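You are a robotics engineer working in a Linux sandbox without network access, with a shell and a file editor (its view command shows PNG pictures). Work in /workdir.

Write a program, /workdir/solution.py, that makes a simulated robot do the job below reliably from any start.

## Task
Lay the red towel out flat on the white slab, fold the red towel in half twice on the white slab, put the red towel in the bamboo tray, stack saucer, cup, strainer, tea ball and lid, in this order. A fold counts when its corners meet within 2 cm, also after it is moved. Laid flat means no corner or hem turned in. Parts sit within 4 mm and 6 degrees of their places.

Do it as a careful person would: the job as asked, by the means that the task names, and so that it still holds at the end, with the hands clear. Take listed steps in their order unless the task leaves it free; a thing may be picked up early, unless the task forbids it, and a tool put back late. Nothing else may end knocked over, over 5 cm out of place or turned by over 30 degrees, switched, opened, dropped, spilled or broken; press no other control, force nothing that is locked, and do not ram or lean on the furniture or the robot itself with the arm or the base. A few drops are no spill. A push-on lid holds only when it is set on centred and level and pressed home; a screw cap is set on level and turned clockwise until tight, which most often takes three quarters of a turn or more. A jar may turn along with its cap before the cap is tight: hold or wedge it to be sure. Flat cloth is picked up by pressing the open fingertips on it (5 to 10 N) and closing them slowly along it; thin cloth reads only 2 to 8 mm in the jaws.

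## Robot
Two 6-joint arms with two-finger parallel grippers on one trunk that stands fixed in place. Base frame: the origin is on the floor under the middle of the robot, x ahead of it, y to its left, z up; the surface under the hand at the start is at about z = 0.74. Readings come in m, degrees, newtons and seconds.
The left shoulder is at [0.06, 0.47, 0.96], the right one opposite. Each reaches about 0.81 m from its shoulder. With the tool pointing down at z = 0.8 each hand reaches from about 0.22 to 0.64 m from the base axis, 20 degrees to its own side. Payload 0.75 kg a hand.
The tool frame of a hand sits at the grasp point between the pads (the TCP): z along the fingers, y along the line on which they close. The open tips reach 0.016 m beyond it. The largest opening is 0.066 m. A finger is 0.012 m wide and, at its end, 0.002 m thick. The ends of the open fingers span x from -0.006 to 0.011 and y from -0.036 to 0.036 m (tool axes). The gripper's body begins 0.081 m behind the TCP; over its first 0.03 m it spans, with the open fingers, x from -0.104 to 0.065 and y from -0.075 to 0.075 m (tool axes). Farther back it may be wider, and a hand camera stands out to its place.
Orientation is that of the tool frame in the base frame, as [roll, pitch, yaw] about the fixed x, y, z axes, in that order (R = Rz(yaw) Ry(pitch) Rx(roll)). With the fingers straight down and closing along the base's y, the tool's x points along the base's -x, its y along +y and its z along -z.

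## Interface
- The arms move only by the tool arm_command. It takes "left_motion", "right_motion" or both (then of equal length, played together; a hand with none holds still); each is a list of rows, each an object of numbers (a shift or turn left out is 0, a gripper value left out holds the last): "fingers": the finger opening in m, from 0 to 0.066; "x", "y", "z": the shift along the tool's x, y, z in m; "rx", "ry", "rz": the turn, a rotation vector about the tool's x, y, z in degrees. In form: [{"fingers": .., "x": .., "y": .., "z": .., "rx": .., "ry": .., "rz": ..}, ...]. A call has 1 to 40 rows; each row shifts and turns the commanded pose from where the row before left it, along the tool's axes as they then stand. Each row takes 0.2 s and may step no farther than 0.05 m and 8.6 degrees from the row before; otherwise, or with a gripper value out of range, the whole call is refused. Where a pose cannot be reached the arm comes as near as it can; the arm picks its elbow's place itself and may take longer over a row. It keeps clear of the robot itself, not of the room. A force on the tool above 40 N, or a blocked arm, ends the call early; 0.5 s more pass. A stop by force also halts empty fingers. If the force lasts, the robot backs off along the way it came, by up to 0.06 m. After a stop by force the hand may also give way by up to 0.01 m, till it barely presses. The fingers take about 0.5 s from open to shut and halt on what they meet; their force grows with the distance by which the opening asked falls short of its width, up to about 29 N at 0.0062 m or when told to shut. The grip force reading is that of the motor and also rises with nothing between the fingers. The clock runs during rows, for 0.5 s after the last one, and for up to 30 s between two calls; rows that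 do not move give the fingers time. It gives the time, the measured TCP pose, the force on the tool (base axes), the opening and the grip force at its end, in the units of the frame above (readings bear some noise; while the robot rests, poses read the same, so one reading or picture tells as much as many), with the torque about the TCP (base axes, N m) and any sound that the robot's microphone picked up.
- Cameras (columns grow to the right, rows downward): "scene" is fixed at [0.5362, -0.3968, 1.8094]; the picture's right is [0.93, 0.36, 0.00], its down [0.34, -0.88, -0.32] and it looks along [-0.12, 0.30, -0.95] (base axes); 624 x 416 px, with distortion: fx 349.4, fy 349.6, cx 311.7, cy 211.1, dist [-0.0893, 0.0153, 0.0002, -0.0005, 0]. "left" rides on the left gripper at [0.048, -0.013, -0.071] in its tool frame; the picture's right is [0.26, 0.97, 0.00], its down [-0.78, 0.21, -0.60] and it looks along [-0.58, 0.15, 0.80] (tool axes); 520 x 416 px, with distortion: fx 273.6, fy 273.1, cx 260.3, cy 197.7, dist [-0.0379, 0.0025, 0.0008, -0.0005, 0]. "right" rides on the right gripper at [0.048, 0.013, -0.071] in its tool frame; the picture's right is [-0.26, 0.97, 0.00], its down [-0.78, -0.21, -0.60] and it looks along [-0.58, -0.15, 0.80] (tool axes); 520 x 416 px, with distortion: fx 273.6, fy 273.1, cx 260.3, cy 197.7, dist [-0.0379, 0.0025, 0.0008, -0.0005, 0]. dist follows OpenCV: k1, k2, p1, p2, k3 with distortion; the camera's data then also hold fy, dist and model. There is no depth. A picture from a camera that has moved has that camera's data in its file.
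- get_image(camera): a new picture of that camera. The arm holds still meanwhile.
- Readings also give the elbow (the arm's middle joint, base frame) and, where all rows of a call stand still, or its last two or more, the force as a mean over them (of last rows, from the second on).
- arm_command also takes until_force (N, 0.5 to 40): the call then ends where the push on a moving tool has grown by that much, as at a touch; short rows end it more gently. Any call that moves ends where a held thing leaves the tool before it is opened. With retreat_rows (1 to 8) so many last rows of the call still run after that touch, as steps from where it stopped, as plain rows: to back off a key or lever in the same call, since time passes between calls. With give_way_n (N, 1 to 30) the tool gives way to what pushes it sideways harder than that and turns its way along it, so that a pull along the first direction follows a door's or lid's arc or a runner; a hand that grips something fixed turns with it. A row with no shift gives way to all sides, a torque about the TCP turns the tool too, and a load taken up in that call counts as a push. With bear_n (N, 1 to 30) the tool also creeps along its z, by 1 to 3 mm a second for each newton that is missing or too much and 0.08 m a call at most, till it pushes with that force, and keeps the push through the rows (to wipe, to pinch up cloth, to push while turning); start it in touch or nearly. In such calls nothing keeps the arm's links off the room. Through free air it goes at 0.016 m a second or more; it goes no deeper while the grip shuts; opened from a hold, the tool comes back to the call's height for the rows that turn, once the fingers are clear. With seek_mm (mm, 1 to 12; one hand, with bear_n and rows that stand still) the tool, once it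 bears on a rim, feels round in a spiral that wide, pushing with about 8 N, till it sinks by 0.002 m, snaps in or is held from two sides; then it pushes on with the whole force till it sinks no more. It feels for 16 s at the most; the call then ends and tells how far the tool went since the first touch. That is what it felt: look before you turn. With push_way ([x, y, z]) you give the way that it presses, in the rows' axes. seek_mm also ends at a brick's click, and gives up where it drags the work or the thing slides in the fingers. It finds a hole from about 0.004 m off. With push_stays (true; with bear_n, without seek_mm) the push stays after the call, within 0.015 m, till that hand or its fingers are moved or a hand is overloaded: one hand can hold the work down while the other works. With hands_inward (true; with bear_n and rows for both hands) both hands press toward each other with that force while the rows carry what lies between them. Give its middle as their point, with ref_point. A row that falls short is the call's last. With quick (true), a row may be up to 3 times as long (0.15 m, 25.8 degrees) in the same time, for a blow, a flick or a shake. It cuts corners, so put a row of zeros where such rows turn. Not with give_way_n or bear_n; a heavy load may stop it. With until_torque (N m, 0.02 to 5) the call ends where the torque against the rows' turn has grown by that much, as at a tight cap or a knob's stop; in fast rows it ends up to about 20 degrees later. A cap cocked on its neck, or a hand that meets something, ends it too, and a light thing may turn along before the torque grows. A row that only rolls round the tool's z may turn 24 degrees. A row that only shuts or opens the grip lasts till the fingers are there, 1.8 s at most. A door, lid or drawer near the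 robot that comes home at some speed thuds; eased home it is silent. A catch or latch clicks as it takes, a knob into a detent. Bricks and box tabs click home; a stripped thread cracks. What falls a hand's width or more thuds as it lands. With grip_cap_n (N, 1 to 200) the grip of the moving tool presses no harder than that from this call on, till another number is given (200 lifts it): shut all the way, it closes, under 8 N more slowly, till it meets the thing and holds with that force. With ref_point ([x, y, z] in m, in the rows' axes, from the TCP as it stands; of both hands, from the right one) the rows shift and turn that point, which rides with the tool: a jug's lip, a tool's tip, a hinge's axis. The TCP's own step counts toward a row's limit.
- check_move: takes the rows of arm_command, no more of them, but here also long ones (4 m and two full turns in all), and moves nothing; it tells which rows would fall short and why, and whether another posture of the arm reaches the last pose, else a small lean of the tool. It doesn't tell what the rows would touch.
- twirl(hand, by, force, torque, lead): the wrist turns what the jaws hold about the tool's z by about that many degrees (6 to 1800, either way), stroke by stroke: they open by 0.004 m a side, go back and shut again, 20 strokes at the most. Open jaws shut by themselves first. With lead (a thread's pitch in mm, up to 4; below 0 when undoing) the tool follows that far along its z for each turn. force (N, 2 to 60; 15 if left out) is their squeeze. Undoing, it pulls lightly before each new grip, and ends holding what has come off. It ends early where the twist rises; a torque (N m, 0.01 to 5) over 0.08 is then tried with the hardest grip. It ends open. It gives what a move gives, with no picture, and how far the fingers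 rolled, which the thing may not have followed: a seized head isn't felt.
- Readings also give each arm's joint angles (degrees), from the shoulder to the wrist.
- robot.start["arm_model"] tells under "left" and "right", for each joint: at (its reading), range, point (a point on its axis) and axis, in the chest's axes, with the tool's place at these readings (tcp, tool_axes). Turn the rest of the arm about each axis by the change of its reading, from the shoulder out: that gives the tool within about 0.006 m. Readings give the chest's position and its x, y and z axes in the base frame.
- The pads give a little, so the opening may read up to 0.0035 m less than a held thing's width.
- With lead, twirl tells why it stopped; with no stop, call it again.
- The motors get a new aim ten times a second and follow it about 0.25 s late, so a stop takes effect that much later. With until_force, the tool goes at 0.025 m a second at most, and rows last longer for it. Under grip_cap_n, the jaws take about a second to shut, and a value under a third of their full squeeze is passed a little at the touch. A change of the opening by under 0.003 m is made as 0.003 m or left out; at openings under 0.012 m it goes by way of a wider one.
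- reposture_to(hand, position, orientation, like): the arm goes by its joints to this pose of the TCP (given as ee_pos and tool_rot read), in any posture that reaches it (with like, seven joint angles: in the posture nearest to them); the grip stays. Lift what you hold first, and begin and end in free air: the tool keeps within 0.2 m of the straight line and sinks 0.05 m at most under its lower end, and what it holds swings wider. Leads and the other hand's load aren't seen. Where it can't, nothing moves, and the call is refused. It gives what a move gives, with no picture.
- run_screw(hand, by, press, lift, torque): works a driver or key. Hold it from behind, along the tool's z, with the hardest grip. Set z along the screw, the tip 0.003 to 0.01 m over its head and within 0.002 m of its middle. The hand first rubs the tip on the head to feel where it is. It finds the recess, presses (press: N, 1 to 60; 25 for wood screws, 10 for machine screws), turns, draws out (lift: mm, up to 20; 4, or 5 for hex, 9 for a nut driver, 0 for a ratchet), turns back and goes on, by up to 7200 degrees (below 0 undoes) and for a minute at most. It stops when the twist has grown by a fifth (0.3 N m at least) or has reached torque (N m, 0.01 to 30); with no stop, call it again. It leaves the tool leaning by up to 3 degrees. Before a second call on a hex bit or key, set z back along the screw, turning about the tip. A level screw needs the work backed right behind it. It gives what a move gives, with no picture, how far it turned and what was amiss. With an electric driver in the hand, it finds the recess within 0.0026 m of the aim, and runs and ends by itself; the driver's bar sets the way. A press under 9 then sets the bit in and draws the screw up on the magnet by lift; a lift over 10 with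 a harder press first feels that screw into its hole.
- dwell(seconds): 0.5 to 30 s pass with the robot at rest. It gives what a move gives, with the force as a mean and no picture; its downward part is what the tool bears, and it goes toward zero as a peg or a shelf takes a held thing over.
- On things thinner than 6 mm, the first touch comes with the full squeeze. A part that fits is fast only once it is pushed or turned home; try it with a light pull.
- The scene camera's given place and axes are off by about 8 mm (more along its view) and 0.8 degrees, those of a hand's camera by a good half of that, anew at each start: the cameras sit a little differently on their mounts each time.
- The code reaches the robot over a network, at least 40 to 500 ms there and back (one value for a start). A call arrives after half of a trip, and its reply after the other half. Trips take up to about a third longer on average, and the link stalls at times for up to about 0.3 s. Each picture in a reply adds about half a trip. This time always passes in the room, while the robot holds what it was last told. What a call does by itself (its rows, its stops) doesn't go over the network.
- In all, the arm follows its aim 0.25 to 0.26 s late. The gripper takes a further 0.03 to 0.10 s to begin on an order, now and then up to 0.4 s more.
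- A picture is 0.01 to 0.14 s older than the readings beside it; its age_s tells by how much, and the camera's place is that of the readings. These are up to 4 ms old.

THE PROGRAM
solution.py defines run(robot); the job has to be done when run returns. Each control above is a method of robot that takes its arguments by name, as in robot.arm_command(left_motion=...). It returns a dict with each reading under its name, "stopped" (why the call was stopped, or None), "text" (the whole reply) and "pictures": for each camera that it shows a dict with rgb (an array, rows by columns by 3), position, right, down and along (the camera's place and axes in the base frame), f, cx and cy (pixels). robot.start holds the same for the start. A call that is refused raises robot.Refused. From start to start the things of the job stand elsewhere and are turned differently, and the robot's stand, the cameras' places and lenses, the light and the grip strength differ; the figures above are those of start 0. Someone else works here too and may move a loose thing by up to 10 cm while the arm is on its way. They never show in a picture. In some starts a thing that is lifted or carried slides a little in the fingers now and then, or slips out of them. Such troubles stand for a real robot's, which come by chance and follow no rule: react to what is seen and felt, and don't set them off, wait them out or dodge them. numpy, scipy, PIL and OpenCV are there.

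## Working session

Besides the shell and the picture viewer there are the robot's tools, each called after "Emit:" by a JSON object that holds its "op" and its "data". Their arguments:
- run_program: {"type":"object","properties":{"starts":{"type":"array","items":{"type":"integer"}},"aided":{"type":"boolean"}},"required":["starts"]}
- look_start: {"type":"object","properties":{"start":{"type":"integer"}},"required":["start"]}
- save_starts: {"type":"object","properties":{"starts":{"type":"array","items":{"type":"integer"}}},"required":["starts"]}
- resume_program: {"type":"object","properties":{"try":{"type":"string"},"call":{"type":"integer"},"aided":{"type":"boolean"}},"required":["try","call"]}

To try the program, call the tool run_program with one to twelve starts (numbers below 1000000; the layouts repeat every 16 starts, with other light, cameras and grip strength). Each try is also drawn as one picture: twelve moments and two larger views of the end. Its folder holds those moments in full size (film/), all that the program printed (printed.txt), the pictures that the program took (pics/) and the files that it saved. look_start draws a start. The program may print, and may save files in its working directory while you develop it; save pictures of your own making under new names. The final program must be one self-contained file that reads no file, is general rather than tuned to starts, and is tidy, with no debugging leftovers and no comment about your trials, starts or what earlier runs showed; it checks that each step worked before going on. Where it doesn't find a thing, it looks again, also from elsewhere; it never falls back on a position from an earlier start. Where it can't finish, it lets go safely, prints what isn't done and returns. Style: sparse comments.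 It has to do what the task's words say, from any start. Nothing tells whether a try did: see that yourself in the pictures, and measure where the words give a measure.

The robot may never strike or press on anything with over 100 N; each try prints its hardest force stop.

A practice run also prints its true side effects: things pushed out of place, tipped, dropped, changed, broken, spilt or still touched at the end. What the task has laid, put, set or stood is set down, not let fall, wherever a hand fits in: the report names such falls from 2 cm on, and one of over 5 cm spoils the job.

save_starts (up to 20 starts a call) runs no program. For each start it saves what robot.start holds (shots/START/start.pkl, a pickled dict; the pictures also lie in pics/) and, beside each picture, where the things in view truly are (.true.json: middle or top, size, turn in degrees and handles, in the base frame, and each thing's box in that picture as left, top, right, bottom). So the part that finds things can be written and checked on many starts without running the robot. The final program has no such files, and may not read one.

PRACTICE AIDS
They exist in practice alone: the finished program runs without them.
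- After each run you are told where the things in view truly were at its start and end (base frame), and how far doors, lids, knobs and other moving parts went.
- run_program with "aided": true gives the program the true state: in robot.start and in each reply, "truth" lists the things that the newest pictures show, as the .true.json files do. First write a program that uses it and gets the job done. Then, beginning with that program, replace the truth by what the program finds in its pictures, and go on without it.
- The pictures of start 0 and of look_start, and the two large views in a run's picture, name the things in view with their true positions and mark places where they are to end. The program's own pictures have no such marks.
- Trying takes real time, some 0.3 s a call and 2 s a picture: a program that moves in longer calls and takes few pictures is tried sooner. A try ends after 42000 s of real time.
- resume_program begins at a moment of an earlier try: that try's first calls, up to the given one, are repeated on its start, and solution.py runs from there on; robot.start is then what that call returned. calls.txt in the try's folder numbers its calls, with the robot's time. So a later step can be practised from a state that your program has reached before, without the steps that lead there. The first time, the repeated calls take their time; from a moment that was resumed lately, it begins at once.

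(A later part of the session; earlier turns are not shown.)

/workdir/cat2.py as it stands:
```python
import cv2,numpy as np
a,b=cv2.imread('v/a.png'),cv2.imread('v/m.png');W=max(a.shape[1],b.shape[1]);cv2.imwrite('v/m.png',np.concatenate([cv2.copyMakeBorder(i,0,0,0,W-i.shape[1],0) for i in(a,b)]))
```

```bash
cd /workdir && cat src/fold.py src/tray.py src/e54.py src/dev.py
```

```text
# ---------------------------------------------------------------- folding

V = dict(f1=(3, 4), in1=0.033, end1=0.02, f2=(3, 3), d2=0.002, shift=-0.01, in2=0.04, end2=0.032, roll=40, taut=0.005, stop=9)


class Edge:
    """An edge of the towel, pleated by both hands near its ends.

    middle lies between the hands, and yaw is the heading from there into the cloth: away from the robot for sense 1, toward it for -1."""

    def __init__(self, rig, ends, sense, insets, tilts):
        self.rig, self.sense, self.insets = rig, sense, insets
        self.yaw = heading(ends[0] - ends[1]) - 90 * sense
        above = {}
        for h, end in zip(rig.hands, ends):
            inward = min(sense, h.side) < 0
            p = at(end + 0.015 * direction(self.yaw) + 0.02 * inward * h.side * self.left, rig.table + 0.085)
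            above[h] = p, h.ease(p, self.tool(h, p, 8 * inward)), OPEN
        rig.go(above, rest=1)
        middle, yaw, self.width = edge_between(*(see_corner(rig, h, end, self.yaw, h.side * sense)[0] for h, end in zip(rig.hands, ends)))
        self.yaw, self.apart = yaw + 90 - 90 * sense, self.width - sum(insets)
        self.middle = at(middle, rig.table) + (insets[1] - insets[0]) / 2 * self.left
        self.tilts = {}
        for h, wish in zip(rig.hands, tilts):
            needed = [h.tilt_for(self.spot(h, ahead, 0), self.yaw + 90 * max(sense, h.side), wish) for ahead in (0.01, 0.035)]
            self.tilts[h] = min(max(wish, *(90 if tilt is None else tilt for tilt in needed)), wish + 16)

    @property
    def left(self):
        return direction(self.yaw + 90 * self.sense)

    def spot(self, h, ahead, height):
        return self.middle + ahead * direction(self.yaw) + h.side * self.apart / 2 * self.left + height * UP

    def tool(self, h, p, tilt):
        return tool(min(wrap(self.yaw + 90 * max(self.sense, h.side)), h.bearing(p) + 165), tilt)

    def poses(self, ahead, height, roll=0.0):
        """The jaws stand across the edge, pointing forward by roll or as the reach needs."""
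        spots = {h: self.spot(h, ahead, height) for h in self.rig.hands}
        for roll in np.radians(np.arange(roll, 50 if height > 0.025 else roll + 1)):
            poses = {h: (p, turned(roll * direction(self.yaw - 90)) @ self.tool(h, p, self.tilts[h])) for h, p in spots.items()}
            if all(h.reaches(p, R, 3) or abs(wrap(h.bearing(p) - self.yaw)) > 60 for h, (p, R) in poses.items()):
                break
        return {h: (p, h.ease(p, R, 1)) for h, (p, R) in poses.items()}

    def take(self, depth, thickness, forces):
        """The inner fingertips hold the cloth down while the outer ones push its edge in along the table."""
        def poses(gap, height=0.0):
            return self.poses(depth - gap / 2, height, np.degrees(thickness / gap))

        rig, gaps = self.rig, np.linspace(depth + 0.01, 0.013, 7)
        rig.go({h: [(*poses(gaps[0], height)[h], gaps[0]) for height in (0.05, 0.016)] for h in rig.hands})
        rig.settle(rig.hands, 0.002)
        rig.go(poses(gaps[0], 0.001), step=0.005, free=False)
        for _ in range(4):
            tracks = {h: [] for h in rig.hands}
            for gap in gaps:
                for (h, pose), force in zip(poses(gap).items(), forces):
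                    h.aim = h.inverse(*pose, h.aim + h.offset) - h.offset
                    tracks[h].append((h.pushing(-force * UP), gap))
            if rig.send(tracks, free=False):
                break
            gaps = gaps[min(np.abs(gaps - h.gap).argmin() for h in tracks):]
        for h in rig.hands: print('   pleat', h.name, self.tilts[h], h.gap, ((h.tip - poses(0.013)[h][0]) @ np.array([direction(self.yaw), self.left, UP]).T * 1000).round(1), h.force); rig.look(h, 'x')
        for _ in range(3):
            if rig.go({h: [(*pose, 0)] * 2 for h, pose in poses(0.01).items()}, free=False):
                break
        layers(rig, 'taken', self.middle, self.yaw)
        left, right = (h.side * (h.tip - self.middle) @ self.left - self.apart / 2 for h in rig.hands)
        if self.sense < 0: left = right = 0
        self.insets, self.apart = (self.insets[0] - left, self.insets[1] - right), self.apart + left + right
        self.middle = self.middle + (left - right) / 2 * self.left
        return all(holds(h) for h in rig.hands)

    def lead(self, path, step):
        """Along a path of (way ahead of middle, height, roll)."""
        draw(self.rig, [self.poses(*point) for point in path], step=step, rest=1)

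    def swing(self, middle, yaw, height, step):
        """Takes the hands to this middle and heading."""
        start, first, path = at((self.rig.left.goal[0] + self.rig.right.goal[0]) / 2, middle[2]), self.yaw, []
        for share in np.linspace(0, 1, 9)[1:]:
            self.middle, self.yaw = start + share * (middle - start), first + min(1.3 * share, 1) * (yaw - first)
            path.append(self.poses(0, height))
        draw(self.rig, path, step=step, rest=2, free=False)

    def land(self, corner, yaw):
        """Drags the hanging end to about this left corner, and lays the cloth away from there. True if it lies square."""
        rig, tail = self.rig, corner + self.width / 2 * direction(yaw - 90)
        self.swing(tail - 0.055 * direction(yaw), yaw, 0.4, 0.02)
        self.middle = tail
        layers(rig, 'hang', tail, yaw)
        self.lead([(-0.05, 0.37), (0, 0.355), (0.07, 0.343), (0.115, 0.31), (0.15, 0.262), (0.175, 0.19)], 0.016)
        point, self.yaw, legs = fit_corner(Top(rig.look(None, 'land'), corner + 0.002 * UP, 0.22, 0.001), corner, yaw, 1, 0.18)
        layers(rig, 'land', tail, yaw, False)
        print('   landed', point - corner, self.yaw, legs)
        self.middle = point - self.width / 2 * self.left
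        return legs > 25 and abs(self.yaw - yaw) < 11

    def bring_back(self, shift):
        """Moves the edge back over the end that has landed, shifted to the right, each hand looking at its corner."""
        rig = self.rig
        ends = [self.middle + h.side * self.width / 2 * self.left for h in rig.hands]
        for leg in [(0.155, 0.14), (0.11, 0.095), (0.07, 0.06)], [(0.045, 0.035)], [(V['end1'], 0.016)]:
            middle, self.yaw, _ = edge_between(*ends)
            self.middle = middle + ((self.insets[1] - self.insets[0]) / 2 - shift) * self.left
            self.lead(leg, 0.014)
            seen = [see_corner(rig, h, end, self.yaw, h.side, 'over') for h, end in zip(rig.hands, ends)]
            ends = [point if legs > 15 and dist(point, end) < 0.025 else end for end, (point, _, legs) in zip(ends, seen)]
            layers(rig, 'over %.0f' % self.yaw, self.middle, self.yaw, False)

    def move_jaws(self, start, path, rest=0, roll=0):
        """Along a path of (way ahead of start, height, gap)."""
        self.rig.go({h: [(*self.poses(start + ahead, height, roll)[h], gap) for ahead, height, gap in path] for h in self.rig.hands}, step=0.008, rest=rest, free=False)
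        layers(self.rig, 'jaws', self.middle, self.yaw)


def draw_aside(rig, sheet):
    """Draws the flat towel to where both hands reach its left edge."""
    shift = np.minimum([0.28, 0.11, 0] - at(sheet.corners[1], 0), 0)
    if np.linalg.norm(shift) < 0.01:
        return sheet
    centre = sheet.corners.mean(0)
    slide(rig, (centre, sheet.yaw), (centre + shift, sheet.yaw), {rig.right: 0.15 * unit(shift - [0, 0.03, 0])[:2]})
    return Sheet(stand_back(rig, 'slid'))


def first_fold(rig, sheet):
    """Hangs the towel up by a short edge, lays its other end down, and brings the held edge back onto that."""
    edge = Edge(rig, draw_aside(rig, sheet).corners[:2], 1, (0.022, 0.022), (0, 6))
    if abs(edge.width - SHORT) > 0.03 or not edge.take(V['in1'], 0.001, V['f1']):
        raise Slip
    edge.lead([(0.036, 0.025), (0.05, 0.09), (0.065, 0.2), (0.075, 0.4)], 0.02)
    corner = at([max(rig.slab[0] - 0.19, 0.29), min(0.07, rig.border - 0.1)], rig.table)
    for _ in range(3):
        if edge.land(corner, 14.0):
            break
        edge.lead([(0.12, 0.3), (0.05, 0.4)], 0.025)
    else:
        raise Slip
    edge.bring_back(V['shift'])
    edge.move_jaws(V['end1'], [(0, 0.01, None)])
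    edge.move_jaws(V['end1'], [(-0.005, 0.01, 0.012), (-0.015, 0.01, 0.032)], 2)
    edge.move_jaws(V['end1'], [(-0.028, 0.018, 0.04), (-0.028, 0.045, 0.04)])
    edge.move_jaws(0.016, [(0.008, 0.04, 0.02), (0.006, 0.02, 0.02), (0, 0.001, 0.02)], 1)
    edge.move_jaws(0.016, [(0, 0.06, 0.02)])
    sheet = Sheet(stand_back(rig, 'fold1'), (SHORT, LONG / 2), edge.yaw)
    layers(rig, 'fold1', edge.middle, edge.yaw, False)
    if abs(sheet.share - 1.03) > 0.1 or np.abs(sheet.lack).max() > 0.025 or V['stop'] == 1:
        raise Slip
    return sheet


def second_fold(rig, sheet):
    """Turns the first fold to the left, and brings the far side over onto the near one."""
    goal = at([nearest_x(rig) * 0.3 + 0.32, min(-0.01, rig.border - 0.19)], rig.table)
    slide(rig, (at(sheet.corners.mean(0), rig.table), sheet.yaw), (goal, 90.0), {h: (0.06 * h.side, 0.09 * h.side) for h in rig.hands})
    sheet = Sheet(stand_back(rig, 'spun'), (LONG / 2, SHORT))
    layers(rig, 'spun', goal, sheet.yaw + 180, False)
    inspect(rig, sheet, 'half')
    edge = Edge(rig, sheet.corners[[0, 3]], -1, (0.017, 0.023), (24, 16))
    if abs(edge.width - LONG / 2) > 0.025 or not edge.take(V['in2'], V['d2'], V['f2']):
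        raise Slip
    roll, edge.yaw = -V['roll'], (edge.yaw + sheet.yaw + 180) / 2
    edge.apart += V['taut']; edge.middle = edge.middle + V['taut'] / 2 * edge.left
    edge.tilts = {h: 20 - 80 * h.side * edge.middle[1] for h in rig.hands}
    edge.lead([(V['in2'] - 0.01, 0.02, -5), (-0.02, 0.035, -20)], 0.012)
    edge.middle = edge.middle + (SHORT - V['in2'] - 0.02) * direction(edge.yaw)
    layers(rig, 'drawn', edge.middle, edge.yaw)
    edge.lead([(-0.195, 0.064, -20), (-0.15, 0.087, -30), (-0.1, 0.08, roll), (-0.066, 0.053, roll), (-0.052, 0.029, roll)], 0.012)
    up, back = np.sin(np.radians(-roll)) / 2, np.cos(np.radians(roll)) / 2
    edge.move_jaws(-V['end2'], [(-0.003, 0.02, None), (0, 0.014, None)], 0, roll)
    edge.move_jaws(-V['end2'], [(-back * gap, 0.014 + up * gap, gap) for gap in (0.012, 0.034)], 4, roll)
    edge.move_jaws(-V['end2'], [(0.036, 0.014 + up * 0.034, 0.034), (0.036, 0.05, 0.016)], 0, roll)
    edge.move_jaws(0, [(-0.052, 0.045, 0), (-0.05, 0.032, 0), (-0.03, 0.016, 0), (-0.012, 0.003, 0)], 2, roll)
    edge.move_jaws(0, [(-0.014, 0.07, 0)], 0, roll)
    sheet = Sheet(stand_back(rig, 'fold2'), (LONG / 2, SHORT / 2), edge.yaw - 180)
    pile(rig, 'fold2', edge.yaw, False); inspect(rig, sheet, 'packet')
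    if abs(sheet.share - 1) > 0.2 or np.abs(sheet.lack).max() > 0.035 or V['stop'] == 2:
        raise Slip
    return sheet


def take_spine(rig, packet):
    """Grips the middle of the second fold: one fingertip stays on the packet and the other comes in low. Gives the place."""
    h, way = rig.right, direction(packet.yaw)
    middle = at(packet.corners[[0, 3]].mean(0), rig.table)
    rig.go({h: (middle + 0.1 * UP, h.lean(middle + 0.1 * UP, packet.yaw + 90), OPEN)}, rest=1)
    out = see_edge(rig, h, middle, packet.yaw, 0.008)
    if out is None:
        raise Slip
    inner = middle + (out - 0.042) * way
    R = h.lean(inner + 0.075 * way, packet.yaw + 90)

    def pose(gap, height=0.0):
        return inner + gap / 2 * way + height * UP, turned(min(0.006 / gap, 0.35) * direction(packet.yaw + 90)) @ R, gap

    rig.go({h: [pose(0.052, 0.06), pose(0.052, 0.03)]})
    rig.settle([h], 0.002)
    rig.go({h: pose(0.052)}, step=0.006, free=False)
    rig.look(h, 'x')
    for _ in range(3):
        if rig.go({h: [pose(gap) for gap in np.linspace(max(h.gap, 0.014), 0.014, 7)[1:]] + [(pose(0.008, 0.002)[0], None, 0)] * 2}, free=False):
            break
    rig.look(h, 'x'); pile(rig, 'spine shut', packet.yaw + 180, False)
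    if not holds(h):
        raise Slip
    return inner


def stow(rig, packet):
    """Draws the packet by its spine into the tray."""
    h, (centre, yaw) = rig.right, find_tray(rig)
    start, way, back = take_spine(rig, packet), direction(packet.yaw), direction(yaw + 90)
    end = centre - 0.05 * back
    guides = np.array([start + 0.015 * way, start + 0.11 * direction(packet.yaw - 25), end + 0.36 * back + [0.03, 0, 0], end + 0.22 * back])
    draw(rig, [{h: (guides[0] + 0.03 * UP,)}], step=0.008, free=False)
    path = [(np.array([(1 - u) ** 3, 3 * u * (1 - u) ** 2, 3 * u * u * (1 - u), u ** 3]) @ guides + 0.03 * UP, np.interp(u, (0, 0.7), (packet.yaw + 90, yaw)))
            for u in np.linspace(0, 1, 10)[1:]]
    draw(rig, [{h: carry(h, p, 0, turn)} for p, turn in path], step=0.015, free=False)
    pile(rig, 'dragged', yaw + 90)
    path = [end + behind * back + height * UP for behind, height in ((0.17, 0.055), (0.11, 0.055), (0.06, 0.04), (0.02, 0.028), (0, 0.014))]
    draw(rig, [{h: (p, tool(yaw))} for p in path], step=0.01, free=False)
    let_go(rig, [h])
    sheet = Sheet(stand_back(rig, 'stowed'), (LONG / 2, SHORT / 2), yaw - 90)
    pile(rig, 'stowed', yaw + 90, False); inspect(rig, sheet, 'intray')


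# ---------------------------------------------------------------- the tray

TRAY, WALL = (0.26, 0.2), 0.007


def find_box(top, mask, size):
    """Centre and heading of the rectangle of this size that mask fills best, and how well (1 at most)."""
    n = len(mask)
    inner = tuple(int(round(s / top.step)) | 1 for s in size[::-1])
    outer = tuple(s + 2 * int(0.012 / top.step) for s in inner)
    best = (-1.0, None, 0.0)
    for steps in (np.arange(-88.0, 90, 4), np.arange(-3, 3.1, 0.5)):
        for yaw in best[2] + steps:
            M = cv2.getRotationMatrix2D((n / 2, n / 2), -yaw, 1)
            level = cv2.warpAffine(mask.astype(np.float32), M, (n, n))
            a, b = (cv2.boxFilter(level, -1, k, normalize=False, borderType=cv2.BORDER_CONSTANT) for k in (inner, outer))
            score = a / np.prod(inner) - 0.5 * (b - a) / (np.prod(outer) - np.prod(inner))
            if score.max() > best[0]:
                spot = np.argwhere(score > score.max() - 0.005).mean(0)
                best = (score.max(), top.places(cv2.invertAffineTransform(M) @ [spot[1], spot[0], 1]), yaw)
    return best[1], wrap(best[2], 180), best[0]


def tray_in(view, around):
    top = Top(view, around + 0.018 * UP, 0.4, 0.003)
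    wood = top.seen & bamboo(cv2.GaussianBlur(top.rgb, (0, 0), 1))
    filled = ndimage.binary_fill_holes(top.shaped(wood | top.cloth, cv2.MORPH_CLOSE, 0.012))
    filled &= ndimage.distance_transform_edt(~top.shaped(wood, cv2.MORPH_OPEN, 0.009)) * top.step < 0.09
    centre, yaw, fit = find_box(top, np.where(top.seen, filled * (1 - 0.3 * top.cloth), 0.4), TRAY)
    print('   tray', centre, yaw, round(fit, 2))
    return (at(centre, around[2]), yaw) if fit > 0.55 else None


def find_tray(rig):
    """Centre of the tray and heading of its long side."""
    h, beside = rig.right, rig.slab - [0, 0.38, 0]
    rough = tray_in(rig.look(), beside)
    spots = [rough[0] if rough else beside, beside + [0.1, -0.12, 0], beside + [0, 0.15, 0]]
    for _ in range(6):
        spot = spots.pop(0)
        rig.go({h: (*carry(h, spot + [-0.08, 0, 0.33], 0, 0), OPEN)}, rest=1)
        found = tray_in(rig.look(h, 'tray'), spot)
        if found and dist(found[0], spot) < 0.04:
            return found
        spots = [found[0]] + spots if found else spots + [spot]
    raise Trouble('the tray was not found')


def slide_tray(rig, goal, within):
    """Draws the tray by the middle of its right rim to goal (centre, heading). Gives where it took it from."""
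    h, first = rig.right, None
    for _ in range(5):
        now = find_tray(rig)
        if dist(now[0], goal[0]) < within and abs(now[1] - goal[1]) < 6:
            return first or now
        (p, R), (p2, R2) = [(c - (TRAY[1] - WALL) / 2 * direction(yaw + 90) + 0.011 * UP, tool(yaw)) for c, yaw in (now, goal)]
        rig.go({h: [(p + 0.1 * UP, R, 0.036), (p + 0.03 * UP,)]})
        rig.settle([h], 0.003)
        rig.go({h: (p,)}, step=0.012, free=False)
        rig.fingers([h], 0)
        if 0.003 < h.gap < 0.012:
            first = first or now
            rig.go({h: (p2 + 0.002 * UP, R2)}, step=0.02, turn=4, free=False)
        rig.fingers([h], 0.024)
        rig.go({h: (h.goal[0] + 0.1 * UP,)})
    raise Trouble('the tray could not be moved')

def job(rig):
    import traceback
    survey(rig); park(rig)
    home = slide_tray(rig, (np.array([nearest_x(rig) + 0.182, min(-0.45, rig.slab[1] - 0.43), rig.table]), 0.0), 0.02)
    folded = False
    for _ in range(8):
        if rig.last['clock'] > 650: break
        try:
            was, folded = folded, False
            sheet = flatten(rig, was); folded = True
            t = truth(rig, reply=rig.seen); print('FLAT', t and t['lies_open'], t and t['top_z'], rig.last['clock'])
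            stow(rig, second_fold(rig, first_fold(rig, sheet)))
        except (Slip, Trouble) as e:
            print('FAILED', e, [l.split(' in ')[-1] + l.split(',')[1][5:] for l in traceback.format_exc().split('\n') if 'File' in l][1:], rig.last['clock']); put_down(rig)

import pickle
np.set_printoptions(precision=4, suppress=True, linewidth=200)
LOG, MOVES = [], []
def truth(rig, name='red towel', reply=None):
    for t in (reply or rig.last).get('truth') or []:
        if t['name'] == name: return t
_look = Rig.look
def look(self, hand=None, tag=''):
    v = _look(self, hand); LOG[-1].update(p=v.p, R=v.R, tag=tag, table=self.table); return v
Rig.look = look
_picture = Rig.picture
def picture(self, cam, tag=''):
    pic = _picture(self, cam)
    LOG.append(dict(tag=tag, cam=cam, pic=dict(pic, rgb=cv2.imencode('.jpg', pic['rgb'], [cv2.IMWRITE_JPEG_QUALITY, 93, cv2.IMWRITE_JPEG_SAMPLING_FACTOR, cv2.IMWRITE_JPEG_SAMPLING_FACTOR_444])[1]), truth=self.seen.get('truth'), q={h.name: h.q.copy() for h in self.hands}, gap={h.name: h.gap for h in self.hands}, off={h.name: h.offset.copy() for h in self.hands}, clock=self.last['clock'], call=len(MOVES)))
    return pic
Rig.picture = picture
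_send = Rig.send
def send(self, tracks, **o):
    n = len(next(iter(tracks.values())))
    least = min(space(*(h.balls(*h.forward((tracks[h][k][0] if h in tracks else h.q) + h.offset), (tracks[h][k][1] if h in tracks else None) or h.gap) for h in self.hands)) for k in range(n - 1, -1, -2))
    if least < 0.012: print('!! hands %.0f mm apart' % (least * 1000), self.last['clock'])
    ok = _send(self, tracks, **o)
    MOVES.append({h.name: dict(aim=h.aim.copy(), goal=h.goal[0], order=h.order.copy(), q=h.q.copy(), F=h.force.copy(), gap=h.gap, moved=h in tracks, tip=h.tip) for h in self.hands} | dict(ok=ok, stopped=self.last['stopped'], clock=self.last['clock'], text=self.last['text'], n=len(next(iter(tracks.values()))), o=o))
    if not ok and not o.get('until_force') and 'held thing' not in str(self.last['stopped']): print('!! call not played', self.last['clock'], self.last['stopped'], [l for l in self.last['text'].split('\n') if 'short' in l])
    return ok
Rig.send = send
def state(rig, tag, h=None):
    s = '%-8s t=%.0f ' % (tag, rig.last['clock'])
    for k in ([h] if h else rig.hands):
        s += '%s %s gap %.4f F %s | ' % (k.name[0], k.tip, k.gap, k.force)
    print(s)
def towel(rig, tag, show=True):
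    rig.look(None, tag)
    t = truth(rig, reply=rig.seen)
    if t and show: print('  towel', tag, t['own_corners'], t['lies_open'], t['top_z'], {k: v for k, v in t.items() if k not in ('name', 'centre', 'corners', 'own_corners', 'lies_open', 'top_z', 'box')} or '')
    return t
def save(**extra):
    pickle.dump(dict(pics=LOG, moves=MOVES, **extra), open('log.pkl', 'wb'))

def mine(rig, p):
    s = np.array(truth(rig, 'white slab', rig.start0)['top'])
    return (np.array(p) - s) @ about_z(rig.slab_yaw).T + rig.slab
def corners_now(rig, tag, show=True):
    t = towel(rig, tag, False); c = mine(rig, t['own_corners'])
    if show: print('  towel', tag, (c * 1000).round().astype(int).tolist(), t['lies_open'], t['top_z'])
    return c
def keep(rig):
    return dict(border=rig.border, table=rig.table, slab=rig.slab, slab_yaw=rig.slab_yaw, scene=rig.scene, hands={h.name: (h.offset, h.shift, h.mount, h.fingers) for h in rig.hands},
                white={h.name if h else 'scene': w for h, w in rig.white.items()})
def resume(rig, run):
    if len(run) == 3:
        import glob
        key = lambda st: np.round(st['pictures']['scene']['position'] if 'scene' in st.get('pictures', {}) else rig.robot.get_image(camera='scene')['pictures']['scene']['position'], 4).tolist()
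        me = key({})
        run = next(d.split('/')[-2] for d in glob.glob(f'/workdir/runs/{run}_start*/log.pkl') if key(pickle.load(open(d, 'rb'))['start0']) == me)
    S = pickle.load(open(f'/workdir/runs/{run}/log.pkl', 'rb'))
    rig.start0 = S.get('start0', S['start']); S = S['state']
    rig.table, rig.slab, rig.slab_yaw, rig.scene = S['table'], S['slab'], S['slab_yaw'], S['scene']
    rig.white = {None: S['white']['scene']}; rig.border = S.get('border') or rig.slab[1] + 0.24
    for h in rig.hands:
        h.offset, h.shift, h.mount, h.fingers = S['hands'][h.name]; rig.white[h] = S['white'][h.name]

def run(robot):
    dog = threading.Timer(float(open('/workdir/dog.txt').read()), lambda: (save(start=robot.start, start0=rig.start0, state=keep(rig)), os._exit(3))); dog.daemon = True; dog.start()
    rig = Rig(robot); rig.start0 = robot.start
    try: job(rig)
    except Trouble as e: print('TROUBLE', e)
    finally: save(start=robot.start, start0=rig.start0, state=keep(rig))

def variant():
    lines = open('/workdir/variant.txt').read().strip().split('\n')
    open('/workdir/variant.txt', 'w').write('\n'.join(lines[1:]) + '\n')
    print('VARIANT', lines[0]); return eval(lines[0])
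def spreadof(rig, tag):
    t = towel(rig, tag, False); c = mine(rig, t['own_corners'])
    d = max(dist(a, b) for a in c for b in c)
    print('  %s spread %.0f' % (tag, d * 1000), ((c - at(c.mean(0), rig.table)) * 1000).round().astype(int).tolist(), 'at', c.mean(0)[:2].round(3), t['lies_open'], t['top_z'])
    return c, mine(rig, t['corners'])
def press_open(rig, hands, to=0.064, force=3):
    down = {h: h.aim for h in hands}
    rig.send({h: [(h.pushing(-force * UP), o) for o in np.linspace(0, to, int(to / 0.008) + 1)] for h in hands}, free=False)
    for h in hands: h.aim = down[h]
    rig.go({h: (h.goal[0] + 0.05 * UP,) for h in hands}, step=0.015)
def audit(rig, path, gap=0.01):
    L, R = rig.hands
    print('  audit', [('' if all(h.reaches(*p[h][:2], 1) for h in p) else 'X', round(space(*(h.balls(*p[h][:2], gap) for h in rig.hands)) * 1000),
          round(min((b[0][:, 2] - b[1])[:14].min() - rig.table for b in (h.balls(*p[h][:2], gap) for h in rig.hands)) * 1000)) for p in path])
    return path
def true_tray(rig):
    rig.look(None, 'tray'); t = truth(rig, 'towel tray', rig.seen)
    return at(mine(rig, t['top']), rig.table), wrap(t['yaw'] + 90 + np.degrees(rig.slab_yaw), 180)
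def off_truth(rig, part, foot, axis):
    t = truth(rig, {'saucer': 'green saucer', 'cup': 'green tea cup', 'strainer': 'tea strainer', 'tea ball': 'pressed tea ball', 'lid': 'green cup lid'}[part.name], rig.seen)
    return '' if not t else 'T%s t%d' % (((foot + axis * part.height / 2 - mine(rig, t['centre'])) * 1000).round(1), t['tilt'])
def tea_report(rig):
    T = {t['name']: t for d in LOG for t in d['truth'] or []}
    c = [np.array(T[n]['centre']) for n in ('green saucer', 'green tea cup', 'tea strainer', 'pressed tea ball', 'green cup lid')]
    print('TEA', [('%.1f' % (dist(c[a], c[b]) * 1000), '%.0f' % ((c[a][2] - c[b][2]) * 1000)) for a, b in ((1, 0), (2, 1), (3, 2), (4, 2))], rig.last['clock'])
import builtins, io
_out = open('mine.txt', 'w')
def print(*a, **k):
    builtins.print(*a, **k, file=_out); _out.flush()
    if str(a[0]).startswith(('TEA', 'TROUBLE', 'RESULT')): builtins.print(*a, **k)
def tell(rig, tag):
    t = truth(rig, reply=rig.seen)
    if t: print('  [%s t=%.0f]' % (tag, rig.last['clock']), ((mine(rig, t['own_corners']) - rig.table * UP) * 1000).round().astype(int).tolist(), 'open', t['lies_open'], 'top', t['top_z'])
    return t

def from_corner(rig, p):
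    t = truth(rig, reply=rig.seen)
    if not t: return ''
    d = np.linalg.norm(mine(rig, t['own_corners']) - p, axis=1); return 'T c%d %.0f' % (d.argmin(), d.min() * 1000)
def held_corners(rig):
    if not rig.robot.start.get('truth'): return ''
    rig.look(None, 'taut'); return [from_corner(rig, h.tip) for h in rig.hands]
import threading, os
def layers(rig, tag, origin, yaw, fresh=True):
    if not rig.robot.start.get('truth') and not rig.seen.get('truth'): return
    if fresh: rig.look(None, tag)
    t = truth(rig, reply=rig.seen)
    if not t: return print('  ', tag, 'hidden')
    c = mine(rig, t['own_corners']); A = np.array([direction(yaw), direction(yaw + 90), UP]).T
    f = lambda p: ((p - at(origin, rig.table)) @ A * 1000).round().astype(int).tolist()
    d = lambda a, b: round(np.linalg.norm(c[a] - c[b]) * 1000)
    print(tag, 't=%.0f' % rig.last['clock'], 'pairs', d(0, 1), d(2, 3), 'cross', d(0, 3), d(1, 2), 'all', max(d(a, b) for a in range(4) for b in range(4)), f(c), *(['hands', f(rig.left.tip), f(rig.right.tip), rig.left.gap, rig.right.gap] if fresh else []))
def close_look(rig, tag, middle, yaw, width):
    spots = {h: at(middle + 0.015 * direction(yaw) + h.side * max(width / 2, 0.1) * direction(yaw + 90), rig.table + 0.09) for h in rig.hands}
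    rig.go({h: (h.goal[0], h.ease(h.goal[0], tool(yaw)), OPEN) for h in rig.hands}, turn=7)
    rig.go({h: (p, h.ease(p, tool(yaw)), OPEN) for h, p in spots.items()}, rest=1)
    for h in rig.hands: rig.look(h, tag)
def pile(rig, tag, yaw, fresh=True):
    if not rig.robot.start.get('truth') and not rig.seen.get('truth'): return
    if fresh: rig.look(None, tag)
    t = truth(rig, reply=rig.seen)
    if t:
        c = mine(rig, t['own_corners']); layers(rig, tag, c.mean(0), yaw, False); print('      at', (c.mean(0)[:2] * 1000).round(), 'top', t['top_z'], 'gap', rig.right.gap)
def inspect(rig, sheet, tag):
    L, R = rig.hands; c = sheet.corners; inn = lambda p: at(p + 0.015 * unit(c.mean(0) - p), rig.table)
    for spots in {'half': [{L: c[1], R: c[2]}], 'packet': [{L: c[1], R: c[2]}], 'intray': [{R: c[1]}, {R: c[2]}]}[tag]:
        for t in (10, 40)[:1 + (tag != 'half')]:
            ps = {h: tool(-90 * h.side if tag != 'intray' else 0, t) for h in spots}
            rig.go({h: (inn(p) - (0.1 if t < 20 else 0.06) * ps[h][:, 2] + (0.02 if t < 20 else 0) * ps[h][:, 0], ps[h], OPEN) for h, p in spots.items()}, rest=1)
            for h in spots: rig.look(h, tag)
    if tag != 'half': rig.go({h: (h.tip + 0.08 * UP,) for h in spots}); park(rig, [L])
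```

```bash
cd /workdir && for s in 0 1 2 3 4 5 6 7 8 10 11 12; do echo "=== $s"; grep -E "^(FLAT|FAILED|fold1|spun|fold2|stowed|spine shut|dragged|!!)" runs/121_start$s/mine.txt | cut -c1-210; done
```

```text
=== 0
FAILED  ['flatten 1265'] 529.5
FAILED  ['flatten 1265'] 924.2
=== 1
FLAT 0.95 0.753 214.9
FAILED  ['first_fold 1473'] 240.8
FLAT 0.94 0.753 561.2
FAILED  ['first_fold 1473'] 588.1
FLAT 0.94 0.75 860.0
FAILED  ['first_fold 1473'] 883.8
=== 2
FLAT 0.96 0.756 212.7
fold1 t=278 pairs 28 18 cross 270 263 all 275 [[-7, 126, 5], [21, 129, 2], [-7, -132, 1], [1, -144, 11]]
spun t=295 pairs 27 19 cross 268 259 all 271 [[128, 96, 5], [130, 69, 1], [-127, 102, 1], [-140, 93, 12]]
!! hands 6 mm apart 301.6
!! hands 6 mm apart 303.4
!! hands 4 mm apart 304.4
!! hands 6 mm apart 305.4
!! hands 9 mm apart 306.6
!! hands 6 mm apart 308.7
!! hands 7 mm apart 309.9
!! hands 4 mm apart 312.6
!! hands 11 mm apart 317.7
!! hands 11 mm apart 319.1
!! hands 11 mm apart 321.1
!! hands 11 mm apart 324.0
!! hands 11 mm apart 328.5
fold2 t=335 pairs 9 24 cross 21 31 all 31 [[10, 1, 4], [8, -8, 4], [-12, 15, 14], [-6, -8, 12]]
spine shut t=362 pairs 10 27 cross 29 35 all 35 [[14, 3, 3], [10, -6, 4], [-14, 14, 18], [-10, -12, 13]]
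dragged t=370 pairs 10 25 cross 33 33 all 33 [[13, 7, 3], [12, -3, 4], [-16, 10, 17], [-9, -14, 15]]
stowed t=380 pairs 7 24 cross 35 39 all 39 [[15, 6, 9], [15, -1, 10], [-19, 8, 26], [-10, -14, 22]]
=== 3
FAILED  ['flatten 1265'] 637.4
FLAT 0.96 0.762 852.2
fold1 t=922 pairs 8 27 cross 262 279 all 286 [[-9, 135, 2], [-13, 128, 3], [2, -151, 1], [-2, -127, 13]]
spun t=938 pairs 8 28 cross 262 279 all 285 [[131, 94, 2], [125, 98, 3], [-154, 89, 1], [-130, 94, 15]]
!! hands 9 mm apart 942.8
!! hands 11 mm apart 945.7
!! hands 3 mm apart 955.9
!! hands -6 mm apart 958.8
!! hands 3 mm apart 964.2
!! hands 3 mm apart 965.6
!! hands 3 mm apart 967.8
!! hands 3 mm apart 970.8
!! hands 3 mm apart 975.4
fold2 t=983 pairs 11 13 cross 55 37 all 55 [[23, -16, 2], [15, -10, 5], [-18, 8, 9], [-20, 18, 1]]
spine shut t=1010 pairs 11 10 cross 57 43 all 57 [[27, -13, 2], [18, -7, 4], [-22, 7, 8], [-24, 14, 1]]
dragged t=1019 pairs 11 11 cross 60 47 all 60 [[31, -8, 2], [21, -4, 5], [-25, 3, 10], [-27, 9, 1]]
stowed t=1030 pairs 10 12 cross 64 53 all 64 [[32, -9, 8], [24, -4, 10], [-27, 4, 21], [-29, 9, 10]]
=== 4
FLAT 0.96 0.758 341.1
FAILED  ['first_fold 1481'] 416.1
!! call not played 420.0 None ['left hand out of reach, approached as far as the arm can: row 14 (row 14: joint 6 at its end (1 is at the shoulder); short by 0.007 m and 5.0 degrees)']
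FAILED  ['flatten 1265'] 601.0
FAILED  ['flatten 1265'] 739.3
=== 5
FAILED  ['flatten 1265'] 823.2
=== 6
FLAT 0.93 0.763 231.3
fold1 t=317 pairs 13 25 cross 260 273 all 273 [[-9, -142, 2], [-2, -152, 1], [-9, 120, 5], [16, 117, 4]]
spun t=336 pairs 12 26 cross 259 270 all 270 [[-137, 96, 2], [-146, 89, 1], [123, 97, 4], [121, 71, 3]]
!! hands 8 mm apart 363.2
fold2 t=392 pairs 14 27 cross 31 23 all 31 [[5, 8, 19], [-2, -3, 24], [1, 10, 5], [-4, -16, 3]]
spine shut t=429 pairs 22 27 cross 32 22 all 32 [[9, 8, 17], [-12, 1, 16], [5, 8, 4], [-2, -17, 3]]
dragged t=438 pairs 37 27 cross 31 33 all 37 [[13, 7, 16], [-24, 3, 14], [7, 8, 4], [3, -19, 3]]
stowed t=451 pairs 39 20 cross 27 35 all 39 [[12, 5, 29], [-25, 0, 19], [7, 7, 8], [7, -13, 9]]
FLAT 0.98 0.755 850.9
fold1 t=935 pairs 25 37 cross 258 274 all 283 [[13, 132, 15], [-5, 125, 1], [-9, -150, 4], [17, -126, 14]]
spun t=955 pairs 22 36 cross 261 275 all 285 [[138, 77, 14], [129, 93, 1], [-146, 96, 4], [-123, 70, 14]]
!! hands 12 mm apart 982.7
fold2 t=1011 pairs 25 8 cross 43 25 all 43 [[23, -9, 13], [10, 10, 1], [-14, 2, 6], [-19, -3, 5]]
spine shut t=1047 pairs 26 9 cross 44 25 all 44 [[23, -9, 14], [10, 10, 1], [-13, 2, 6], [-20, -3, 5]]
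dragged t=1056 pairs 25 8 cross 55 37 all 55 [[30, -3, 13], [14, 12, 1], [-20, -1, 5], [-24, -8, 3]]
stowed t=1070 pairs 21 9 cross 57 37 all 57 [[31, -2, 20], [15, 10, 15], [-20, -1, 13], [-25, -8, 9]]
=== 7
FAILED  ['flatten 1265'] 166.2
FLAT 0.97 0.761 475.3
!! call not played 496.4 None ["right hand out of reach, approached as far as the arm can: row 5 (row 5: the arm would meet the robot's body; short by 0.013 m and 0.0 degrees)"]
!! call not played 497.6 None ["right hand out of reach, approached as far as the arm can: row 2 (row 2: the arm would meet the robot's body; short by 0.004 m and 0.0 degrees)"]
!! call not played 498.5 None ["right hand out of reach, approached as far as the arm can: row 1 (row 1: the arm would meet the robot's body; short by 0.028 m and 1.0 degrees)"]
!! call not played 499.4 None ["right hand out of reach, approached as far as the arm can: row 1 (row 1: the arm would meet the robot's body; short by 0.026 m and 1.0 degrees)"]
!! call not played 500.2 None ["right hand out of reach, approached as far as the arm can: row 1 (row 1: the arm would meet the robot's body; short by 0.028 m and 1.0 degrees)"]
!! call not played 501.1 None ["right hand out of reach, approached as far as the arm can: row 1 (row 1: the arm would meet the robot's body; short by 0.028 m and 1.0 degrees)"]
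!! call not played 503.1 None ["right hand out of reach, approached as far as the arm can: row 1 (row 1: the arm would meet the robot's body; short by 0.01 m and 1.0 degrees)"]
!! call not played 504.1 None ["right hand out of reach, approached as far as the arm can: row 1 (row 1: the arm would meet the robot's body; short by 0.011 m and 1.0 degrees)"]
!! call not played 505.0 None ["right hand out of reach, approached as far as the arm can: row 1 (row 1: the arm would meet the robot's body; short by 0.011 m and 1.0 degrees)"]
FAILED  ['first_fold 1473'] 505.0
FAILED  ['flatten 1265'] 656.6
=== 8
FLAT 0.94 0.755 256.1
fold1 t=333 pairs 4 18 cross 256 273 all 273 [[-10, 118, 4], [-6, 117, 2], [3, -155, 1], [7, -137, 3]]
spun t=351 pairs 5 17 cross 259 274 all 274 [[127, 82, 4], [126, 78, 2], [-147, 83, 2], [-132, 77, 3]]
!! hands 7 mm apart 377.4
=== 10
FLAT 0.94 0.754 313.1
fold1 t=381 pairs 24 21 cross 273 254 all 275 [[1, -150, 3], [-8, -129, 4], [0, 124, 22], [1, 123, 1]]
spun t=399 pairs 23 21 cross 270 252 all 273 [[-140, 86, 5], [-120, 96, 2], [132, 88, 22], [130, 87, 1]]
!! hands 9 mm apart 406.2
!! hands 8 mm apart 408.3
!! hands 7 mm apart 409.4
!! hands 7 mm apart 410.4
!! hands 9 mm apart 411.5
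!! hands 11 mm apart 416.4
!! hands 1 mm apart 419.1
!! hands 11 mm apart 424.7
!! hands 11 mm apart 426.1
!! hands 11 mm apart 428.4
!! hands 11 mm apart 431.5
!! hands 11 mm apart 436.1
fold2 t=443 pairs 18 14 cross 23 31 all 33 [[-11, -11, 9], [-13, 7, 10], [18, 3, 9], [7, 1, 1]]
spine shut t=471 pairs 14 14 cross 26 31 all 36 [[-15, -8, 9], [-12, 5, 10], [19, 3, 9], [8, 0, 1]]
dragged t=480 pairs 13 14 cross 29 30 all 39 [[-18, -8, 8], [-11, 3, 10], [19, 3, 10], [9, 1, 1]]
stowed t=491 pairs 11 15 cross 33 32 all 42 [[-20, -6, 14], [-12, 1, 17], [20, 4, 19], [11, 2, 7]]
=== 11
FLAT 0.98 0.754 166.3
FAILED  ['first_fold 1473'] 191.2
FAILED  ['flatten 1259', 'unfold 1132', 'take_end 1052', 'straddling 1018'] 289.4
FAILED  ['flatten 1259', 'unfold 1132', 'take_end 1047', 'end_of 1003'] 342.3
FAILED  ['flatten 1259', 'unfold 1132', 'take_end 1047', 'end_of 1003'] 427.6
FAILED  ['flatten 1259', 'unfold 1132', 'take_end 1047', 'end_of 1003'] 477.8
FAILED  ['flatten 1259', 'unfold 1132', 'take_end 1047', 'end_of 1003'] 529.0
FAILED  ['flatten 1259', 'unfold 1132', 'take_end 1047', 'end_of 1003'] 579.2
FAILED  ['flatten 1259', 'unfold 1132', 'take_end 1047', 'end_of 1003'] 628.2
=== 12
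FLAT 0.97 0.75 413.2
FAILED  ['first_fold 1474', 'lead 1418', 'draw 877'] 454.8
FAILED  ['flatten 1259', 'unfold 1132', 'take_end 1047', 'end_of 1003'] 553.7
FAILED  ['flatten 1259', 'unfold 1132', 'take_end 1047', 'end_of 1003'] 603.0
FAILED  ['flatten 1259', 'take_lowest_corner 1097', 'take_end 1052', 'straddling 1018'] 665.8
```

```bash
cd /workdir && cat f2.sh zz.py raw.py lib.py; ls -la --time-style=full-iso runs | awk '{print $7,$9}' | tail -40
```

```text
cd /workdir; r=$1; cat runs/$r/mine.txt | cut -c1-170 | grep -v -E "border|^  \[";  H=0.15 ST=0.0009 C=5 CUT=0.05 rm -f v/m.png v/a.png; H=0.16 ST=0.001 C=6 CUT=0.05 python3 zz.py $r:${2:-drawn,fold2,dragged,stowed}; cp v/m.png v/a.png; W=${W:-330} C=6 python3 raw.py $r:${3:-x,over,hover}; python3 cat2.py; date
exec(open('lib.py').read())
# zz.py run:i,j ... : big top views centred on the towel
import os
ims=[];lab=[]
for a in sys.argv[1:]:
    r,ks=a.split(':');D=load(r)
    for k in ks.split(','):
        for i in ([int(k)] if k.lstrip('-').isdigit() else [i for i,d in enumerate(D['pics']) if d['tag']==k and d['cam']=='scene']):
            d=D['pics'][i];t=next(t for t in d['truth'] if t['name']=='red towel')
            top=Top(d['v'],at(D['mine'](t['centre']),D['state']['table']+0.001),float(os.environ.get('H',0.23)),float(os.environ.get('ST',0.0011)))
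            im=np.ascontiguousarray(np.clip(top.rgb*225,0,255).astype(np.uint8)[...,::-1])
            for c in D['mine'](t['own_corners']): cv2.circle(im,tuple(int(v) for v in top.pixels(c)),3,(0,255,0),1)
            n=len(im);cut=float(os.environ.get('CUT',0.13));ims.append(im[::-1,::-1][int(n*cut):int(n*(1-cut))]);lab.append('%s #%d %s %.2f'%(r[:3]+r[9:].join('s '),i,d['tag'],t['lies_open']))
mont(ims,'v/m.png',int(os.environ.get('C',3)),1,labels=lab)
import pickle,sys,os,cv2
from mont import mont
# raw.py run:tag,tag|i ... : raw pictures
ims=[];lab=[];W=int(os.environ.get('W',380))
for a in sys.argv[1:]:
    r,ks=a.split(':');D=pickle.load(open(f'runs/{r}/log.pkl','rb'))
    for k in ks.split(','):
        for i in ([int(k)] if k.lstrip('-').isdigit() else [i for i,d in enumerate(D['pics']) if d['tag']==k and d['cam']!='scene']):
            d=D['pics'][i];im=d['pic']['rgb']
            if im.ndim<3: im=cv2.imdecode(im,1)
            im=im[...,::-1] if d['cam']=='scene' else im[::-1,::-1,::-1]
            ims.append(cv2.resize(im,(W,W*4//5),interpolation=cv2.INTER_AREA));lab.append('%s #%d %s'%(r[:3]+r[9:].join('s '),i,d['tag']))
mont(ims,'v/m.png',int(os.environ.get('C',4)),1,labels=lab)
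import pickle,json,time,sys
exec(''.join(open(f'src/{n}.py').read() for n in 'base cam calib cloth towel flat tray parts'.split()))
np.set_printoptions(precision=4, suppress=True, linewidth=200)
from mont import mont
def load(run):
    D=pickle.load(open(f'runs/{run}/log.pkl','rb')); S=D['state']
    for d in D['pics']:
        if d['pic']['rgb'].ndim<3: d['pic']['rgb']=cv2.imdecode(d['pic']['rgb'],1)
        if 'p' in d:
            v=View(d['pic']); v.p,v.R=d['p'],d['R']; v.white=S['white'][d['cam']]; v.clear=np.ones(v.rgb.shape[:2],np.uint8); v.hand=d['cam']!='scene'
            if d['cam']!='scene': v.clear[S['hands'][d['cam']][3]]=0
            d['v']=v
    s0=np.array(next(t for t in D['start0']['truth'] if t['name']=='white slab')['top'])
    D['mine']=lambda p:(np.array(p)-s0)@about_z(S['slab_yaw']).T+S['slab']
    D['T']={t['name']:t for d in D['pics'][::-1] for t in d['truth'] or []}
    return D
22:40:58.477068376 093_start0
22:46:38.861080817 094_start0
22:52:52.701094480 095_start0
22:58:12.577106172 096_start0
23:03:39.737118129 097_start0
23:16:43.789146785 098_start0
23:23:52.505162455 099_start0
23:29:16.393174292 100_start0
23:32:56.705182345 101_start0
23:34:26.997185645 102_start0
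23:36:14.613189578 103_start0
23:38:00.169193436 104_start0
23:39:07.005195879 105_start0
23:47:16.613213774 106_start0
23:51:41.757223464 107_start0
00:01:41.893245399 108_start0
00:08:26.669260193 109_start0
00:17:09.613279306 110_start0
00:24:33.117295516 111_start0
00:27:47.025302603 112_start0
00:30:43.249309044 113_start0
00:34:47.081317956 114_start0
00:36:51.505322504 115_start0
00:48:49.145348733 116_start0
00:53:36.957359252 117_start0
00:56:09.129364814 118_start0
00:59:13.465371551 119_start0
01:01:30.761376569 120_start0
01:26:06.545430508 121_start0
01:27:05.329432656 121_start1
01:18:08.453413034 121_start10
01:25:45.165429726 121_start11
01:23:57.049425775 121_start12
01:15:02.269406229 121_start2
01:28:14.705435192 121_start3
01:26:15.989430853 121_start4
01:22:03.397421621 121_start5
01:30:09.489439387 121_start6
01:23:43.341425274 121_start7
01:14:55.237405972 121_start8
```

```bash
cd /workdir && H=.16 ST=.0011 C=5 CUT=0.05 python3 zz.py 121_start2:fold1,spun,drawn,fold2,stowed 121_start3:fold1,spun,drawn,fold2,stowed 121_start10:fold1,spun,drawn,fold2,stowed 121_start6:fold1,spun,drawn,fold2,stowed
```

```text
(no output)
```

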